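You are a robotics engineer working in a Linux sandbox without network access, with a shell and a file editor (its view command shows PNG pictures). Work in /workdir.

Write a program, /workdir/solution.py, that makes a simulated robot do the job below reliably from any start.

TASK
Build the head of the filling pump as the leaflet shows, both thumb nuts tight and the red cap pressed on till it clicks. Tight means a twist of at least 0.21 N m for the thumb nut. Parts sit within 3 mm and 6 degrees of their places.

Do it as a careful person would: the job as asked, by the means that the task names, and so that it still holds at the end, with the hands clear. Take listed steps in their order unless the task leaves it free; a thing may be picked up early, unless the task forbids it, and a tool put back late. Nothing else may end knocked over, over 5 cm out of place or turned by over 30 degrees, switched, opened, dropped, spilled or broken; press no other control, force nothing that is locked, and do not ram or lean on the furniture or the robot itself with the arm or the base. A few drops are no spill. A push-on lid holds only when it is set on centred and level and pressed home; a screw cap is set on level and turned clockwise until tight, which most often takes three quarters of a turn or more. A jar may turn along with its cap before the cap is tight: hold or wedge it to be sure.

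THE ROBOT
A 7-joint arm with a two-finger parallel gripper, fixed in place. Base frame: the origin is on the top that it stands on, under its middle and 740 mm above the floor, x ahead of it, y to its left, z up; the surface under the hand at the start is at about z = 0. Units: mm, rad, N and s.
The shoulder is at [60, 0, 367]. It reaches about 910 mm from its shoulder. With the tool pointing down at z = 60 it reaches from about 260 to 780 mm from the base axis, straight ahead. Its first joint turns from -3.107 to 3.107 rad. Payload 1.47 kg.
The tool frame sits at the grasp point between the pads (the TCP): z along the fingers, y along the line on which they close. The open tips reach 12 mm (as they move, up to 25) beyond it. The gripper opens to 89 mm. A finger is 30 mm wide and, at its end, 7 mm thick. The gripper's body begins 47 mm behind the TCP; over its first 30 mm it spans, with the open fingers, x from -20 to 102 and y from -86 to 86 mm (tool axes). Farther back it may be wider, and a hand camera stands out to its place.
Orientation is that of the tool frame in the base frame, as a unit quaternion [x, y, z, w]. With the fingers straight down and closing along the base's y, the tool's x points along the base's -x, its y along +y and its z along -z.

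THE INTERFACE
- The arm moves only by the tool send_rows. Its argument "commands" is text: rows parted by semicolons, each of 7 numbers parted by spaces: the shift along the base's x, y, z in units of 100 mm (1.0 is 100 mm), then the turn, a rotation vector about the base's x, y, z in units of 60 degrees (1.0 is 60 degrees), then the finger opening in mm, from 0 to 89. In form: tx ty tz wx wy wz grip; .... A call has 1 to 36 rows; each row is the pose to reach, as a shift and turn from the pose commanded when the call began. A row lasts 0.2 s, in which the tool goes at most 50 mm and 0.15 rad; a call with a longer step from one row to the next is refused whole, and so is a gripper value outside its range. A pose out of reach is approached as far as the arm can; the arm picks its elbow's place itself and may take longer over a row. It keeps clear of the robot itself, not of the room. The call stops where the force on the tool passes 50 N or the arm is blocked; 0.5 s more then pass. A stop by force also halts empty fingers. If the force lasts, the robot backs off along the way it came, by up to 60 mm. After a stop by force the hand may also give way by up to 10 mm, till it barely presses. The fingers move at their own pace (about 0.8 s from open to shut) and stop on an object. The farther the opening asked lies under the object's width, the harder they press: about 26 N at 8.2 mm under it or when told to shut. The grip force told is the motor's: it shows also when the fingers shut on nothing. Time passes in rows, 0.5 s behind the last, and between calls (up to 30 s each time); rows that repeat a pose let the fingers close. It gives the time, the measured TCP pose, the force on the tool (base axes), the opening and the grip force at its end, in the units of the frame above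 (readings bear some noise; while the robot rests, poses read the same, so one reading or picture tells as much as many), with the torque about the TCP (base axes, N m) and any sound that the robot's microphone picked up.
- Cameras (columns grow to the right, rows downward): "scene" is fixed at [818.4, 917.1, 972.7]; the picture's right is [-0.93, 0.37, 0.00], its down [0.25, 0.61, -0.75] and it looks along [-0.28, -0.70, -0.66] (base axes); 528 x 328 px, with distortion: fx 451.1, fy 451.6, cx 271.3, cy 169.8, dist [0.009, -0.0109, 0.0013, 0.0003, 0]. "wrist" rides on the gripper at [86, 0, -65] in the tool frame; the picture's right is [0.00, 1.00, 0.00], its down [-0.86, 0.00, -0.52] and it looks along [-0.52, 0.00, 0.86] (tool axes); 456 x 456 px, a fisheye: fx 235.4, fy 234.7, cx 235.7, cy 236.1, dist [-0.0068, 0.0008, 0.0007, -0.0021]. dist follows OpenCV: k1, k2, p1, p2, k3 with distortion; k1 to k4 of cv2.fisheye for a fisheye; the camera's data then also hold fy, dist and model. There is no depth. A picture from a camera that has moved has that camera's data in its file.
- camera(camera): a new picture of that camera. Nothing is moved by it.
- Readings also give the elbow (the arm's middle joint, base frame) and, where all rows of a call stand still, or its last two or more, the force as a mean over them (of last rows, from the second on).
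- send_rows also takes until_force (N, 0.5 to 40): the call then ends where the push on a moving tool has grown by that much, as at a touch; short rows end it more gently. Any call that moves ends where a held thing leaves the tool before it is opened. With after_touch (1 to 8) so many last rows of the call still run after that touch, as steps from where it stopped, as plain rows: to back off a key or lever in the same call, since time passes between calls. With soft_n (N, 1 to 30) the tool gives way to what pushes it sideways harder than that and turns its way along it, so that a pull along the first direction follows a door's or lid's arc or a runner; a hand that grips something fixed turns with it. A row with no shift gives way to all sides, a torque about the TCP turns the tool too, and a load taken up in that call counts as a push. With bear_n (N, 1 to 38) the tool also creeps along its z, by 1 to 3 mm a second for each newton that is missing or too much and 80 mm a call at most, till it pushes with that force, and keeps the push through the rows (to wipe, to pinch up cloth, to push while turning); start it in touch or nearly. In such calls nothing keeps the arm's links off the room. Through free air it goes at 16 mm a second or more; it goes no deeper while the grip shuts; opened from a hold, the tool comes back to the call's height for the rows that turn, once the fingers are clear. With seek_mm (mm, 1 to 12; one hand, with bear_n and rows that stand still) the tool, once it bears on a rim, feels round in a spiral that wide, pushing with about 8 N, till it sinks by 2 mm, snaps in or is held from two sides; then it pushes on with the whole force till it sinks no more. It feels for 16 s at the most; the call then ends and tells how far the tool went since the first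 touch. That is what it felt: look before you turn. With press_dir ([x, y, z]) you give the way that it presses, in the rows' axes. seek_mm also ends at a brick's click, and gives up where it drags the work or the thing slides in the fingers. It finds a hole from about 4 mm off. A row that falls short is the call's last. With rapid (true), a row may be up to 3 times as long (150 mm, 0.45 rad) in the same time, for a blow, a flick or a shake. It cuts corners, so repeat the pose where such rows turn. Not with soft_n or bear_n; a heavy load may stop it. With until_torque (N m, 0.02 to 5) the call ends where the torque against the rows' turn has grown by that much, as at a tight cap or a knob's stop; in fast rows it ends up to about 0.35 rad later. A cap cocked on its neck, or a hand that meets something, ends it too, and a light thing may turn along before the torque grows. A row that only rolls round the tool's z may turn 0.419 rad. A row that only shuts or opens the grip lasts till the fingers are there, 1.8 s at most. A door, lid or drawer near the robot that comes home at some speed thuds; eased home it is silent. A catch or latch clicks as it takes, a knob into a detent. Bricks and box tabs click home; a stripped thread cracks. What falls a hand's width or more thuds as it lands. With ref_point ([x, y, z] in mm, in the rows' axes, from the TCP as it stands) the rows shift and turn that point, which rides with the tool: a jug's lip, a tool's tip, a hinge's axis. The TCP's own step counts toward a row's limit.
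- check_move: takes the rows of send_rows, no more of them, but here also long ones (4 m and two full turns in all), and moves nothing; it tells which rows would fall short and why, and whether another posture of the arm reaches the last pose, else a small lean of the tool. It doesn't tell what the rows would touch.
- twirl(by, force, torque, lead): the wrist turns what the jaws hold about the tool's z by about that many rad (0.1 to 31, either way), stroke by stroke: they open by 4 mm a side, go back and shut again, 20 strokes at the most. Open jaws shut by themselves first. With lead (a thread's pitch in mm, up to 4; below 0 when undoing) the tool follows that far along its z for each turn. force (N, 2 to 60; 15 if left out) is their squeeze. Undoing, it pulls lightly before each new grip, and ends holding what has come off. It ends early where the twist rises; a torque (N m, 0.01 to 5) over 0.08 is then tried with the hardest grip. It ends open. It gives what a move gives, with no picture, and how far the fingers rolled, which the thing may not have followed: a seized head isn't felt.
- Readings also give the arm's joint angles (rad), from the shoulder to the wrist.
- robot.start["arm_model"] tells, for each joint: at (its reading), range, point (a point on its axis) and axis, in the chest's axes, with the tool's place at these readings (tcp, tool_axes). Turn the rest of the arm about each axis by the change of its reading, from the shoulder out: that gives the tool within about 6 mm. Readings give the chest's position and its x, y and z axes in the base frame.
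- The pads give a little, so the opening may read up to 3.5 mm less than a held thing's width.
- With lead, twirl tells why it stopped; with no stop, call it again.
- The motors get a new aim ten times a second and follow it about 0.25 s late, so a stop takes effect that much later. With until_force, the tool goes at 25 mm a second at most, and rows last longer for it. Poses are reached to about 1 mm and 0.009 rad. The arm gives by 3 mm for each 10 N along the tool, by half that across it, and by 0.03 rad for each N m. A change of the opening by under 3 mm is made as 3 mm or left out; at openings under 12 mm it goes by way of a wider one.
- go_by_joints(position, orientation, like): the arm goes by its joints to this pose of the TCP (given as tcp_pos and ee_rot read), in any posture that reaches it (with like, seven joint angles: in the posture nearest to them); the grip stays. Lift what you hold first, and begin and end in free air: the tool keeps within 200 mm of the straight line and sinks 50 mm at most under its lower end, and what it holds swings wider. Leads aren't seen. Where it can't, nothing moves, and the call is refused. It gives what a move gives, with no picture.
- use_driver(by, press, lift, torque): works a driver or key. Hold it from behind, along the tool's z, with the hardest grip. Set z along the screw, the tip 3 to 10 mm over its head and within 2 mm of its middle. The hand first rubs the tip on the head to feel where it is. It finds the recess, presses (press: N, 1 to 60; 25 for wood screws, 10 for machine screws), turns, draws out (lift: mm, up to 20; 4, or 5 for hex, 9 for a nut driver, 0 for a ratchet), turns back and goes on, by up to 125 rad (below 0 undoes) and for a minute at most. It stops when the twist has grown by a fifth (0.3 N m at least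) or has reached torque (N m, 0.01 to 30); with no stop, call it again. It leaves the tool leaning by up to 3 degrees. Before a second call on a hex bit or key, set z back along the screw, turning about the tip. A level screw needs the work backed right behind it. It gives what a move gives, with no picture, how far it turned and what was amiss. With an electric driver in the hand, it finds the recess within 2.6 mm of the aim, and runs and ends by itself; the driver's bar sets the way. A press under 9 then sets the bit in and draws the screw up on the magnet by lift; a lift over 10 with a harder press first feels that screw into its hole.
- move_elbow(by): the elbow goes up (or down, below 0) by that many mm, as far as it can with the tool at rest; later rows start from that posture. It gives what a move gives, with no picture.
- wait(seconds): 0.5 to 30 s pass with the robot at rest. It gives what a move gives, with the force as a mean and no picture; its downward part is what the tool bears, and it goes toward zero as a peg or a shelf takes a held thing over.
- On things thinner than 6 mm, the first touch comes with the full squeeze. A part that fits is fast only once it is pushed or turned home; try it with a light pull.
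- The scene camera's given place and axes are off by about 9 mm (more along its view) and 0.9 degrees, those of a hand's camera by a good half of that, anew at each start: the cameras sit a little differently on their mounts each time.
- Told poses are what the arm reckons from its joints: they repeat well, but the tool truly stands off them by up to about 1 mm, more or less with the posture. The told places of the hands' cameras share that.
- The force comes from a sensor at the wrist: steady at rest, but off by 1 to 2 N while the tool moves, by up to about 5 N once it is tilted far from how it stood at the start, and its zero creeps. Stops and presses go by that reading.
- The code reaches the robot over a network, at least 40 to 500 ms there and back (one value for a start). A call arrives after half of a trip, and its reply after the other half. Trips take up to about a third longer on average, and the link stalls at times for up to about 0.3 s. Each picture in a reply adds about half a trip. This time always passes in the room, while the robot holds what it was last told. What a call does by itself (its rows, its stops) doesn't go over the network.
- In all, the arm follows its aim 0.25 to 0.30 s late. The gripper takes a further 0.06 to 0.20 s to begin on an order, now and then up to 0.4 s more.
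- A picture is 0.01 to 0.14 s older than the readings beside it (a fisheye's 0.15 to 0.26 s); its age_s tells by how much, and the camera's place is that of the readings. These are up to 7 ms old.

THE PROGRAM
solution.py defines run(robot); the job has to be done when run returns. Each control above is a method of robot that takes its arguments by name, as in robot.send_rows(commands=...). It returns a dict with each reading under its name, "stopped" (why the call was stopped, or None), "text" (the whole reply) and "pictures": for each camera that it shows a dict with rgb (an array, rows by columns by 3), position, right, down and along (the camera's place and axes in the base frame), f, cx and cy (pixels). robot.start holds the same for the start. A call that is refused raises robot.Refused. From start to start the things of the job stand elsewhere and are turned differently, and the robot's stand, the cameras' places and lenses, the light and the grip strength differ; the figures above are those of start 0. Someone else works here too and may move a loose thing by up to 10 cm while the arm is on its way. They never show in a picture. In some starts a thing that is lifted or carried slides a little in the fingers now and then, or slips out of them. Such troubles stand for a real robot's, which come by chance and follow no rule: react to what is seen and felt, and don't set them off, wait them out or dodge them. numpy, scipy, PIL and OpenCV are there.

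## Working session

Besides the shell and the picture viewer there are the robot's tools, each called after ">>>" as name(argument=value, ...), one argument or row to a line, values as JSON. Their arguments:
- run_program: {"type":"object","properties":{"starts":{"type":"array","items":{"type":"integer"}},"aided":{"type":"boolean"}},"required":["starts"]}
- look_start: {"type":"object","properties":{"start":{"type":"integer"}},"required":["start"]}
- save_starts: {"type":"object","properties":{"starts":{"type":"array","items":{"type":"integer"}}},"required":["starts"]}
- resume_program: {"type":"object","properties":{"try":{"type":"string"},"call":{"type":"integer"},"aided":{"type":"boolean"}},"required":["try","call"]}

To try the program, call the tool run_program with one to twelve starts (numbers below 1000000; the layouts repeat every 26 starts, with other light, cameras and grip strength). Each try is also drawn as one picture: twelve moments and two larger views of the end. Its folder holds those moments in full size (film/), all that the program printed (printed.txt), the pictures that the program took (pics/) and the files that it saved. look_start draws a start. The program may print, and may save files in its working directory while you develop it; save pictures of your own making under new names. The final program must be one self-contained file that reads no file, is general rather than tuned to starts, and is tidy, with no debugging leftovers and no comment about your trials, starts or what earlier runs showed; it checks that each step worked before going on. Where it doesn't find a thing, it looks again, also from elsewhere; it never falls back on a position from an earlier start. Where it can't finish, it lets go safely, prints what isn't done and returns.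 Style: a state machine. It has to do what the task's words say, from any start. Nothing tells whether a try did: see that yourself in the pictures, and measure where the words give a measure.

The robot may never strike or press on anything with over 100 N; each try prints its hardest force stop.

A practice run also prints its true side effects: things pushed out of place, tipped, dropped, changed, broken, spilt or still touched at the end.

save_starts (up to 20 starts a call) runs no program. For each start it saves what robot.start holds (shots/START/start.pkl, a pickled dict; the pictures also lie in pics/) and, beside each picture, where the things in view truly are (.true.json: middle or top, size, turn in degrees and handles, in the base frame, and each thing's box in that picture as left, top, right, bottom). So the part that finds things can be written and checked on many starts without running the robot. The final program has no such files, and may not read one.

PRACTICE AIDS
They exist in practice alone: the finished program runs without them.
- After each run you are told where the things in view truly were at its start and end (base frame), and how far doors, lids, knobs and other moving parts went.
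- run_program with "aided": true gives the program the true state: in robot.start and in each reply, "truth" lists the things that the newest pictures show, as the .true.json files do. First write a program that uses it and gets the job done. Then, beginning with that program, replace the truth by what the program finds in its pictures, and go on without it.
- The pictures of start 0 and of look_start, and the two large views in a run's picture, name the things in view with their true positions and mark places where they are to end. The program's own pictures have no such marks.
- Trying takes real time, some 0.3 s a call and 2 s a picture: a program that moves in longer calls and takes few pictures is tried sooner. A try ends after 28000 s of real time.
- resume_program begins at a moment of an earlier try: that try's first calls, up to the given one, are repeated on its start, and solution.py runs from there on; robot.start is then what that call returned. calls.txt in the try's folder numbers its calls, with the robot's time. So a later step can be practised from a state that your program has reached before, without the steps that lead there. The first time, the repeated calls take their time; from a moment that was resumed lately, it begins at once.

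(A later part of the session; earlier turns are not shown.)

>>> run_program(
  starts=[212,213,214,215,216,217,218,219,220,221,222,223],
)

```text
start 212: the program ran to its end; ended at 1256 s after 481 calls; force stops 0; side effects: none; picture: runs/041_start212/film.png
truly, at the start (base frame, mm): roller pin middle [612.0, 278.0, 26.0], turned -124.0 degrees; pump roller middle [534.0, 382.0, 11.0], turned 103.0 degrees; roller pin middle [590.0, 244.0, 26.0], turned -124.0 degrees; pump roller middle [523.0, -89.0, 11.0], turned -48.0 degrees; roller pin middle [568.0, 211.0, 26.0], turned -124.0 degrees; pump roller middle [518.0, 161.0, 11.0], turned -37.0 degrees; rotor star middle [722.0, 150.0, 9.0], turned -76.0 degrees; curved track middle [188.0, -398.0, 29.0], turned -37.0 degrees; tube guide middle [387.0, 161.0, 21.0], turned 162.0 degrees; pump cover middle [341.0, -107.0, 10.0], turned -42.0 degrees; thumb nut middle [253.0, -328.0, 8.0], turned -151.0 degrees; thumb nut middle [458.0, -172.0, 8.0], turned 124.0 degrees; shaft cap middle [269.0, -204.0, 10.0], turned 91.0 degrees; leaflet middle [718.0, -106.0, 133.0], turned -136.0 degrees
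truly, at the end (base frame, mm): roller pin middle [457.0, 7.0, 97.0], turned 105.0 degrees; pump roller middle [446.0, 50.0, 97.0], turned -167.0 degrees; pump roller middle [457.0, 7.0, 97.0], turned -108.0 degrees; roller pin middle [489.0, 39.0, 97.0], turned -135.0 degrees; pump roller middle [489.0, 39.0, 97.0], turned -51.0 degrees; rotor star middle [462.0, 26.0, 117.0], turned -15.0 degrees; curved track middle [479.0, 15.0, 99.0], turned -135.0 degrees; tube guide middle [418.0, 77.0, 91.0], turned -135.0 degrees; pump cover middle [464.0, 31.0, 138.0], turned -135.0 degrees; thumb nut middle [510.0, 79.0, 142.0], turned -110.0 degrees; thumb nut middle [416.0, -15.0, 142.0], turned 157.0 degrees; shaft cap middle [463.0, 32.0, 146.0], turned 105.0 degrees; leaflet middle [718.0, -106.0, 133.0], turned -136.0 degrees; pin block middle [590.0, 245.0, 8.0], turned -124.0 degrees
Setback: no way to take the thumb nut
The pump head is built.

start 213: the program ran to its end; ended at 1023 s after 404 calls; force stops 0; side effects: none; picture: runs/041_start213/film.png
truly, at the start (base frame, mm): roller pin middle [611.0, 46.0, 26.0], turned -118.0 degrees; pump roller middle [316.0, -5.0, 11.0], turned 150.0 degrees; roller pin middle [592.0, 11.0, 26.0], turned -118.0 degrees; pump roller middle [424.0, 107.0, 11.0], turned -42.0 degrees; roller pin middle [573.0, -24.0, 26.0], turned -118.0 degrees; pump roller middle [526.0, 53.0, 11.0], turned 33.0 degrees; rotor star middle [759.0, 329.0, 9.0], turned 92.0 degrees; curved track middle [206.0, -141.0, 29.0], turned -171.0 degrees; tube guide middle [709.0, 187.0, 21.0], turned -26.0 degrees; pump cover middle [328.0, -290.0, 10.0], turned -152.0 degrees; thumb nut middle [23.0, -241.0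, 8.0], turned -176.0 degrees; thumb nut middle [424.0, -461.0, 8.0], turned -150.0 degrees; shaft cap middle [137.0, -311.0, 10.0], turned 158.0 degrees; leaflet middle [700.0, -174.0, 133.0], turned -125.0 degrees; pin block middle [592.0, 11.0, 8.0], turned -118.0 degrees
truly, at the end (base frame, mm): pump roller middle [421.0, -100.0, 97.0], turned -90.0 degrees; roller pin middle [421.0, -100.0, 97.0], turned 150.0 degrees; pump roller middle [409.0, -56.0, 97.0], turned 32.0 degrees; roller pin middle [453.0, -67.0, 97.0], turned -120.0 degrees; pump roller middle [453.0, -67.0, 97.0], turned 48.0 degrees; rotor star middle [423.0, -69.0, 117.0], turned -135.0 degrees; curved track middle [445.0, -90.0, 99.0], turned -135.0 degrees; tube guide middle [382.0, -29.0, 91.0], turned -134.0 degrees; pump cover middle [429.0, -74.0, 138.0], turned -135.0 degrees; thumb nut middle [474.0, -27.0, 142.0], turned 111.0 degrees; thumb nut middle [381.0, -121.0, 142.0], turned -103.0 degrees; shaft cap middle [428.0, -74.0, 146.0], turned -172.0 degrees; pin block middle [592.0, 11.0, 8.0], turned -118.0 degrees; leaflet middle [700.0, -174.0, 133.0], turned -125.0 degrees
The pump head is built.

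start 214: the program ran to its end; ended at 1237 s after 521 calls; force stops 0; side effects: none; picture: runs/041_start214/film.png
truly, at the start (base frame, mm): roller pin middle [325.0, 307.0, 26.0], turned -74.0 degrees; pump roller middle [426.0, 1.0, 11.0], turned -24.0 degrees; roller pin middle [336.0, 269.0, 26.0], turned -74.0 degrees; pump roller middle [133.0, 576.0, 11.0], turned -52.0 degrees; roller pin middle [347.0, 231.0, 26.0], turned -74.0 degrees; pump roller middle [253.0, 218.0, 11.0], turned -12.0 degrees; rotor star middle [429.0, 367.0, 9.0], turned 129.0 degrees; curved track middle [186.0, -169.0, 29.0], turned -122.0 degrees; tube guide middle [117.0, 290.0, 21.0], turned -44.0 degrees; pump cover middle [376.0, -142.0, 10.0], turned 93.0 degrees; thumb nut middle [521.0, -261.0, 8.0], turned -104.0 degrees; thumb nut middle [345.0, -289.0, 8.0], turned -37.0 degrees; shaft cap middle [469.0, -342.0, 10.0], turned -87.0 degrees; leaflet middle [571.0, 62.0, 133.0], turned -92.0 degrees
truly, at the end (base frame, mm): pump roller middle [318.0, 77.0, 97.0], turned -38.0 degrees; pump roller middle [279.0, 100.0, 97.0], turned -127.0 degrees; pump roller middle [318.0, 123.0, 97.0], turned -27.0 degrees; rotor star middle [298.0, 100.0, 117.0], turned -90.0 degrees; curved track middle [328.0, 100.0, 99.0], turned -90.0 degrees; tube guide middle [241.0, 100.0, 91.0], turned -90.0 degrees; pump cover middle [306.0, 100.0, 138.0], turned -90.0 degrees; thumb nut middle [305.0, 34.0, 142.0], turned -88.0 degrees; thumb nut middle [305.0, 166.0, 142.0], turned -31.0 degrees; shaft cap middle [305.0, 100.0, 146.0], turned -30.0 degrees; pin block middle [336.0, 269.0, 8.0], turned -73.0 degrees; leaflet middle [571.0, 62.0, 133.0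], turned -92.0 degrees
Setback: the roller pin slipped out
Setback: the tube guide slipped out
Setback: the thumb nut slipped out
Setback: the red cap has gone
Setback: the red cap slipped out
Setback: the cap took a second push
The pump head is built.

start 215: the program ran to its end; ended at 1084 s after 381 calls; force stops 0; side effects: none; picture: runs/041_start215/film.png
truly, at the start (base frame, mm): roller pin middle [380.0, 398.0, 26.0], turned -83.0 degrees; pump roller middle [478.0, 278.0, 11.0], turned 84.0 degrees; roller pin middle [385.0, 358.0, 26.0], turned -83.0 degrees; pump roller middle [522.0, 467.0, 11.0], turned -67.0 degrees; roller pin middle [390.0, 318.0, 26.0], turned -83.0 degrees; pump roller middle [484.0, 172.0, 11.0], turned -37.0 degrees; rotor star middle [483.0, 362.0, 9.0], turned -34.0 degrees; curved track middle [327.0, -77.0, 29.0], turned -99.0 degrees; tube guide middle [308.0, 653.0, 21.0], turned -50.0 degrees; pump cover middle [550.0, -189.0, 10.0], turned -76.0 degrees; thumb nut middle [221.0, 183.0, 8.0], turned -165.0 degrees; thumb nut middle [463.0, 65.0, 8.0], turned -85.0 degrees; shaft cap middle [428.0, -261.0, 10.0], turned 98.0 degrees; leaflet middle [654.0, 156.0, 133.0], turned -88.0 degrees
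truly, at the end (base frame, mm): pump roller middle [368.0, 127.0, 97.0], turned -36.0 degrees; roller pin middle [368.0, 173.0, 97.0], turned -76.0 degrees; pump roller middle [328.0, 150.0, 97.0], turned 74.0 degrees; roller pin middle [368.0, 127.0, 97.0], turned -167.0 degrees; pump roller middle [368.0, 173.0, 97.0], turned 24.0 degrees; rotor star middle [358.0, 144.0, 117.0], turned 30.0 degrees; curved track middle [378.0, 150.0, 99.0], turned -90.0 degrees; tube guide middle [291.0, 150.0, 91.0], turned -90.0 degrees; pump cover middle [355.0, 150.0, 138.0], turned -90.0 degrees; thumb nut middle [355.0, 216.0, 142.0], turned 91.0 degrees; thumb nut middle [355.0, 84.0, 142.0], turned -63.0 degrees; shaft cap middle [355.0, 150.0, 146.0], turned 149.0 degrees; pin block middle [385.0, 358.0, 8.0], turned -83.0 degrees; leaflet middle [654.0, 156.0, 133.0], turned -88.0 degrees
The pump head is built.

start 216: the program ran to its end; ended at 1234 s after 490 calls; force stops 0; side effects: none; picture: runs/041_start216/film.png
truly, at the start (base frame, mm): roller pin middle [632.0, 157.0, 26.0], turned -131.0 degrees; pump roller middle [555.0, -34.0, 11.0], turned -140.0 degrees; roller pin middle [605.0, 127.0, 26.0], turned -131.0 degrees; pump roller middle [596.0, 321.0, 11.0], turned -37.0 degrees; roller pin middle [579.0, 97.0, 26.0], turned -131.0 degrees; pump roller middle [786.0, 94.0, 11.0], turned 83.0 degrees; rotor star middle [492.0, 307.0, 9.0], turned -71.0 degrees; curved track middle [155.0, -180.0, 29.0], turned -158.0 degrees; tube guide middle [690.0, 55.0, 21.0], turned 24.0 degrees; pump cover middle [349.0, -287.0, 10.0], turned -140.0 degrees; thumb nut middle [201.0, -416.0, 8.0], turned 7.0 degrees; thumb nut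 middle [298.0, -420.0, 8.0], turned -1.0 degrees; shaft cap middle [175.0, -334.0, 10.0], turned 104.0 degrees
truly, at the end (base frame, mm): roller pin middle [453.0, -67.0, 97.0], turned -65.0 degrees; pump roller middle [454.0, -67.0, 97.0], turned -156.0 degrees; pump roller middle [421.0, -100.0, 97.0], turned 165.0 degrees; roller pin middle [421.0, -99.0, 97.0], turned 124.0 degrees; pump roller middle [409.0, -56.0, 97.0], turned 38.0 degrees; rotor star middle [423.0, -69.0, 117.0], turned -135.0 degrees; curved track middle [445.0, -90.0, 99.0], turned -135.0 degrees; tube guide middle [382.0, -29.0, 91.0], turned 45.0 degrees; pump cover middle [428.0, -74.0, 138.0], turned -135.0 degrees; thumb nut middle [381.0, -121.0, 142.0], turned 37.0 degrees; thumb nut middle [474.0, -28.0, 142.0], turned 27.0 degrees; shaft cap middle [428.0, -74.0, 146.0], turned 134.0 degrees; leaflet middle [641.0, -270.0, 133.0], turned -138.0 degrees; pin block middle [605.0, 127.0, 8.0], turned -131.0 degrees
Setback: the roller pin slipped out
Setback: the roller pin had to be set aside
Setback: the roller has gone
The pump head is built.

start 217: the program ran to its end; ended at 1092 s after 383 calls; force stops 0; side effects: none; picture: runs/041_start217/film.png
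truly, at the start (base frame, mm): roller pin middle [422.0, 223.0, 26.0], turned -73.0 degrees; pump roller middle [214.0, 149.0, 11.0], turned 95.0 degrees; roller pin middle [434.0, 184.0, 26.0], turned -73.0 degrees; pump roller middle [520.0, -121.0, 11.0], turned -90.0 degrees; roller pin middle [445.0, 146.0, 26.0], turned -73.0 degrees; pump roller middle [344.0, 131.0, 11.0], turned -63.0 degrees; rotor star middle [512.0, 364.0, 9.0], turned -27.0 degrees; curved track middle [187.0, -265.0, 29.0], turned -78.0 degrees; tube guide middle [186.0, 426.0, 21.0], turned 170.0 degrees; pump cover middle [416.0, -349.0, 10.0], turned -68.0 degrees; thumb nut middle [244.0, -44.0, 8.0], turned -106.0 degrees; thumb nut middle [270.0, -357.0, 8.0], turned -97.0 degrees; shaft cap middle [552.0, -377.0, 10.0], turned 152.0 degrees
truly, at the end (base frame, mm): pump roller middle [330.0, -51.0, 97.0], turned 35.0 degrees; roller pin middle [368.0, -72.0, 97.0], turned 151.0 degrees; pump roller middle [369.0, -27.0, 97.0], turned 150.0 degrees; pump roller middle [367.0, -72.0, 97.0], turned -169.0 degrees; rotor star middle [359.0, -56.0, 117.0], turned 30.0 degrees; curved track middle [378.0, -50.0, 99.0], turned -90.0 degrees; tube guide middle [291.0, -50.0, 91.0], turned -90.0 degrees; pump cover middle [356.0, -50.0, 138.0], turned -90.0 degrees; thumb nut middle [355.0, -116.0, 142.0], turned -158.0 degrees; thumb nut middle [355.0, 16.0, 142.0], turned -65.0 degrees; shaft cap middle [355.0, -50.0, 146.0], turned 167.0 degrees; leaflet middle [647.0, -66.0, 133.0], turned -90.0 degrees; pin block middle [433.0, 184.0, 8.0], turned -72.0 degrees
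Setback: the thumb nut had to be set aside
The pump head is built.

start 218: the program ran to its end; ended at 1050 s after 443 calls; force stops 0; side effects: none; picture: runs/041_start218/film.png
truly, at the start (base frame, mm): roller pin middle [651.0, 132.0, 26.0], turned -135.0 degrees; pump roller middle [527.0, 183.0, 11.0], turned 139.0 degrees; roller pin middle [623.0, 103.0, 26.0], turned -135.0 degrees; pump roller middle [767.0, 78.0, 11.0], turned 139.0 degrees; roller pin middle [594.0, 75.0, 26.0], turned -135.0 degrees; pump roller middle [688.0, 290.0, 11.0], turned -179.0 degrees; rotor star middle [602.0, -18.0, 9.0], turned 145.0 degrees; curved track middle [209.0, -167.0, 29.0], turned -141.0 degrees; tube guide middle [459.0, 111.0, 21.0], turned -35.0 degrees; pump cover middle [286.0, -287.0, 10.0], turned -129.0 degrees; thumb nut middle [165.0, -411.0, 8.0], turned -39.0 degrees; thumb nut middle [38.0, -258.0, 8.0], turned -120.0 degrees; shaft cap middle [329.0, -455.0, 10.0], turned 145.0 degrees
truly, at the end (base frame, mm): roller pin middle [421.0, -99.0, 97.0], turned 108.0 degrees; pump roller middle [409.0, -56.0, 97.0], turned -101.0 degrees; pump roller middle [421.0, -100.0, 97.0], turned 19.0 degrees; roller pin middle [453.0, -67.0, 97.0], turned -134.0 degrees; pump roller middle [454.0, -67.0, 97.0], turned -168.0 degrees; rotor star middle [435.0, -72.0, 117.0], turned 105.0 degrees; curved track middle [445.0, -90.0, 99.0], turned -135.0 degrees; tube guide middle [383.0, -29.0, 91.0], turned -135.0 degrees; pump cover middle [429.0, -74.0, 138.0], turned -135.0 degrees; thumb nut middle [381.0, -121.0, 142.0], turned -1.0 degrees; thumb nut middle [474.0, -27.0, 142.0], turned -60.0 degrees; shaft cap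 middle [428.0, -74.0, 146.0], turned 158.0 degrees; leaflet middle [599.0, -311.0, 133.0], turned -134.0 degrees; pin block middle [622.0, 103.0, 8.0], turned -135.0 degrees
Setback: the curved track slipped out
The pump head is built.

start 219: the program ran to its end; ended at 993 s after 371 calls; force stops 0; side effects: none; picture: runs/041_start219/film.png
truly, at the start (base frame, mm): roller pin middle [694.0, 12.0, 26.0], turned -146.0 degrees; pump roller middle [727.0, 95.0, 11.0], turned -67.0 degrees; roller pin middle [661.0, -11.0, 26.0], turned -146.0 degrees; pump roller middle [692.0, 409.0, 11.0], turned 143.0 degrees; roller pin middle [627.0, -33.0, 26.0], turned -146.0 degrees; pump roller middle [435.0, 165.0, 11.0], turned 48.0 degrees; rotor star middle [635.0, 287.0, 9.0], turned 96.0 degrees; curved track middle [265.0, 25.0, 29.0], turned -111.0 degrees; tube guide middle [642.0, 147.0, 21.0], turned 83.0 degrees; pump cover middle [316.0, -443.0, 10.0], turned -128.0 degrees; thumb nut middle [410.0, -109.0, 8.0], turned -37.0 degrees; thumb nut middle [258.0, -191.0, 8.0], turned -139.0 degrees; shaft cap middle [137.0, -252.0, 10.0], turned 102.0 degrees; pin block middle [661.0, -11.0, 8.0], turned -146.0 degrees
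truly, at the end (base frame, mm): roller pin middle [492.0, -29.0, 97.0], turned 102.0 degrees; pump roller middle [524.0, 4.0, 97.0], turned -37.0 degrees; pump roller middle [492.0, -29.0, 97.0], turned 7.0 degrees; roller pin middle [524.0, 4.0, 97.0], turned -90.0 degrees; pump roller middle [481.0, 15.0, 97.0], turned 2.0 degrees; rotor star middle [505.0, -1.0, 117.0], turned 105.0 degrees; curved track middle [514.0, -20.0, 99.0], turned -135.0 degrees; tube guide middle [454.0, 42.0, 91.0], turned 45.0 degrees; pump cover middle [497.0, -4.0, 138.0], turned 45.0 degrees; thumb nut middle [452.0, -50.0, 142.0], turned 56.0 degrees; thumb nut middle [545.0, 43.0, 142.0], turned -119.0 degrees; shaft cap middle [499.0, -3.0, 146.0], turned 143.0 degrees; pin block middle [660.0, -13.0, 8.0], turned -147.0 degrees; leaflet middle [675.0, -222.0, 133.0], turned -137.0 degrees
The pump head is built.

start 220: the program ran to its end; ended at 1198 s after 537 calls; force stops 0; side effects: none; picture: runs/041_start220/film.png
truly, at the start (base frame, mm): roller pin middle [181.0, 420.0, 26.0], turned -52.0 degrees; pump roller middle [152.0, 330.0, 11.0], turned 105.0 degrees; roller pin middle [205.0, 388.0, 26.0], turned -52.0 degrees; pump roller middle [46.0, 617.0, 11.0], turned -65.0 degrees; roller pin middle [230.0, 356.0, 26.0], turned -52.0 degrees; pump roller middle [363.0, 346.0, 11.0], turned -41.0 degrees; rotor star middle [71.0, 378.0, 9.0], turned -3.0 degrees; curved track middle [300.0, -66.0, 29.0], turned -84.0 degrees; tube guide middle [146.0, 513.0, 21.0], turned -90.0 degrees; pump cover middle [510.0, 89.0, 10.0], turned -68.0 degrees; thumb nut middle [686.0, 15.0, 8.0], turned 106.0 degrees; thumb nut middle [464.0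, -135.0, 8.0], turned -67.0 degrees; shaft cap middle [590.0, -83.0, 10.0], turned -94.0 degrees
truly, at the end (base frame, mm): pump roller middle [312.0, 209.0, 97.0], turned -15.0 degrees; roller pin middle [311.0, 209.0, 97.0], turned -124.0 degrees; pump roller middle [268.0, 197.0, 97.0], turned -126.0 degrees; pump roller middle [279.0, 242.0, 97.0], turned -116.0 degrees; rotor star middle [284.0, 223.0, 117.0], turned -166.0 degrees; curved track middle [302.0, 232.0, 99.0], turned -45.0 degrees; tube guide middle [241.0, 171.0, 91.0], turned -46.0 degrees; pump cover middle [286.0, 215.0, 138.0], turned -45.0 degrees; thumb nut middle [333.0, 169.0, 142.0], turned 106.0 degrees; thumb nut middle [240.0, 262.0, 142.0], turned -16.0 degrees; shaft cap middle [286.0, 216.0, 146.0], turned -36.0 degrees; pin block middle [205.0, 388.0, 8.0], turned -52.0 degrees; leaflet middle [499.0, 424.0, 133.0], turned -42.0 degrees
Setback: the cap took a second push
The pump head is built.

start 221: the program ran to its end; ended at 949 s after 373 calls; force stops 0; side effects: none; picture: runs/041_start221/film.png
truly, at the start (base frame, mm): roller pin middle [312.0, 160.0, 26.0], turned -96.0 degrees; pump roller middle [248.0, 55.0, 11.0], turned 163.0 degrees; roller pin middle [308.0, 121.0, 26.0], turned -96.0 degrees; pump roller middle [413.0, 25.0, 11.0], turned -90.0 degrees; roller pin middle [304.0, 81.0, 26.0], turned -96.0 degrees; pump roller middle [256.0, 262.0, 11.0], turned -157.0 degrees; rotor star middle [321.0, 369.0, 9.0], turned 148.0 degrees; curved track middle [342.0, -581.0, 29.0], turned -61.0 degrees; tube guide middle [451.0, 265.0, 21.0], turned -66.0 degrees; pump cover middle [386.0, -298.0, 10.0], turned -64.0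 degrees; thumb nut middle [520.0, -482.0, 8.0], turned -168.0 degrees; thumb nut middle [175.0, -401.0, 8.0], turned 90.0 degrees; shaft cap middle [204.0, -339.0, 10.0], turned -142.0 degrees; leaflet middle [605.0, -188.0, 133.0], turned -89.0 degrees
truly, at the end (base frame, mm): roller pin middle [318.0, -78.0, 97.0], turned -76.0 degrees; pump roller middle [318.0, -123.0, 97.0], turned 42.0 degrees; roller pin middle [318.0, -123.0, 97.0], turned -166.0 degrees; pump roller middle [319.0, -77.0, 97.0], turned -30.0 degrees; pump roller middle [279.0, -101.0, 97.0], turned 128.0 degrees; rotor star middle [298.0, -101.0, 117.0], turned -90.0 degrees; curved track middle [328.0, -100.0, 99.0], turned -90.0 degrees; tube guide middle [241.0, -99.0, 91.0], turned -90.0 degrees; pump cover middle [306.0, -100.0, 138.0], turned -90.0 degrees; thumb nut middle [305.0, -34.0, 142.0], turned -168.0 degrees; thumb nut middle [305.0, -166.0, 142.0], turned 113.0 degrees; shaft cap middle [305.0, -100.0, 146.0], turned -92.0 degrees; pin block middle [308.0, 120.0, 8.0], turned -96.0 degrees; leaflet middle [605.0, -188.0, 133.0], turned -89.0 degrees
The pump head is built.

start 222: the program ran to its end; ended at 1034 s after 426 calls; force stops 0; side effects: none; picture: runs/041_start222/film.png
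truly, at the start (base frame, mm): roller pin middle [396.0, 296.0, 26.0], turned -91.0 degrees; pump roller middle [481.0, 230.0, 11.0], turned -40.0 degrees; roller pin middle [395.0, 256.0, 26.0], turned -91.0 degrees; pump roller middle [236.0, 420.0, 11.0], turned -37.0 degrees; roller pin middle [395.0, 216.0, 26.0], turned -91.0 degrees; pump roller middle [468.0, 175.0, 11.0], turned -4.0 degrees; rotor star middle [478.0, 350.0, 9.0], turned -78.0 degrees; curved track middle [267.0, -228.0, 29.0], turned -84.0 degrees; tube guide middle [192.0, 295.0, 21.0], turned 93.0 degrees; pump cover middle [416.0, -169.0, 10.0], turned -73.0 degrees; thumb nut middle [154.0, -89.0, 8.0], turned -65.0 degrees; thumb nut middle [485.0, -301.0, 8.0], turned -1.0 degrees; shaft cap middle [582.0, -245.0, 10.0], turned 46.0 degrees; pin block middle [395.0, 256.0, 8.0], turned -91.0 degrees; leaflet middle [636.0, 24.0, 133.0], turned -94.0 degrees
truly, at the end (base frame, mm): roller pin middle [368.0, 72.0, 97.0], turned -75.0 degrees; pump roller middle [368.0, 27.0, 97.0], turned -145.0 degrees; roller pin middle [368.0, 27.0, 97.0], turned 148.0 degrees; pump roller middle [329.0, 50.0, 97.0], turned -82.0 degrees; pump roller middle [368.0, 73.0, 97.0], turned 41.0 degrees; rotor star middle [359.0, 56.0, 117.0], turned 150.0 degrees; curved track middle [378.0, 50.0, 99.0], turned -90.0 degrees; tube guide middle [291.0, 50.0, 91.0], turned 90.0 degrees; pump cover middle [356.0, 50.0, 138.0], turned 90.0 degrees; thumb nut middle [355.0, -16.0, 142.0], turned -74.0 degrees; thumb nut middle [355.0, 116.0, 142.0], turned 13.0 degrees; shaft cap middle [355.0, 50.0, 146.0], turned 150.0 degrees; leaflet middle [636.0, 24.0, 133.0], turned -94.0 degrees; pin block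 middle [396.0, 255.0, 8.0], turned -90.0 degrees
The pump head is built.

start 223: the program ran to its end; ended at 1377 s after 572 calls; force stops 0; side effects: none; picture: runs/041_start223/film.png
truly, at the start (base frame, mm): pump roller middle [719.0, 86.0, 11.0], turned 156.0 degrees; roller pin middle [574.0, 73.0, 26.0], turned -99.0 degrees; pump roller middle [602.0, -89.0, 11.0], turned -151.0 degrees; roller pin middle [568.0, 34.0, 26.0], turned -99.0 degrees; pump roller middle [536.0, -173.0, 11.0], turned -83.0 degrees; rotor star middle [600.0, 250.0, 9.0], turned 69.0 degrees; curved track middle [156.0, -110.0, 29.0], turned -140.0 degrees; tube guide middle [495.0, 201.0, 21.0], turned 126.0 degrees; pump cover middle [310.0, -306.0, 10.0], turned -41.0 degrees; thumb nut middle [100.0, -329.0, 8.0], turned 3.0 degrees; thumb nut middle [42.0, -291.0, 8.0], turned -46.0 degrees; shaft cap middle [210.0, -418.0, 10.0], turned 87.0 degrees
truly, at the end (base frame, mm): roller pin middle [418.0, -103.0, 97.0], turned -90.0 degrees; pump roller middle [374.0, -91.0, 97.0], turned -85.0 degrees; pump roller middle [386.0, -135.0, 97.0], turned 89.0 degrees; pump roller middle [418.0, -102.0, 97.0], turned -159.0 degrees; rotor star middle [399.0, -107.0, 117.0], turned 105.0 degrees; curved track middle [409.0, -125.0, 99.0], turned -135.0 degrees; tube guide middle [348.0, -64.0, 91.0], turned 45.0 degrees; pump cover middle [394.0, -109.0, 138.0], turned 45.0 degrees; thumb nut middle [346.0, -156.0, 142.0], turned 37.0 degrees; thumb nut middle [439.0, -63.0, 142.0], turned 14.0 degrees; shaft cap middle [392.0, -110.0, 146.0], turned 136.0 degrees; leaflet middle [651.0, -279.0, 133.0], turned -133.0 degrees; pin block middle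 [574.0, 73.0, 8.0], turned -99.0 degrees
Setback: the curved track does not go in
Setback: the curved track had to be set aside
Setback: the cap took a second push
The pump head is built.
```

```bash
cd /workdir && cmp solution.py old/solution_041.py && ls runs/041_start214 runs/041_start214/film | head -30; python - <<'E'
import cv2,glob,numpy as np
rows=[]
for s in range(212,224):
    p=sorted(glob.glob(f'runs/041_start{s}/pics/*wrist*.png'))[-1]
    im=cv2.imread(p); im=cv2.resize(im[90:390,80:380],(330,330),interpolation=cv2.INTER_CUBIC); cv2.putText(im,str(s),(5,20),0,0.7,(0,255,255),2); rows.append(im)
cv2.imwrite('v/ends.png',np.vstack([np.hstack(rows[i:i+4]) for i in (0,4,8)]))
E
```

```text
runs/041_start214:
calls.txt
film
film.png
pics
printed.txt
solution.py

runs/041_start214/film:
00_0s.png
01_62s.png
02_97s.png
03_148s.png
04_188s.png
05_261s.png
06_323s.png
07_453s.png
08_575s.png
09_883s.png
10_1098s.png
11_1237s.png
```

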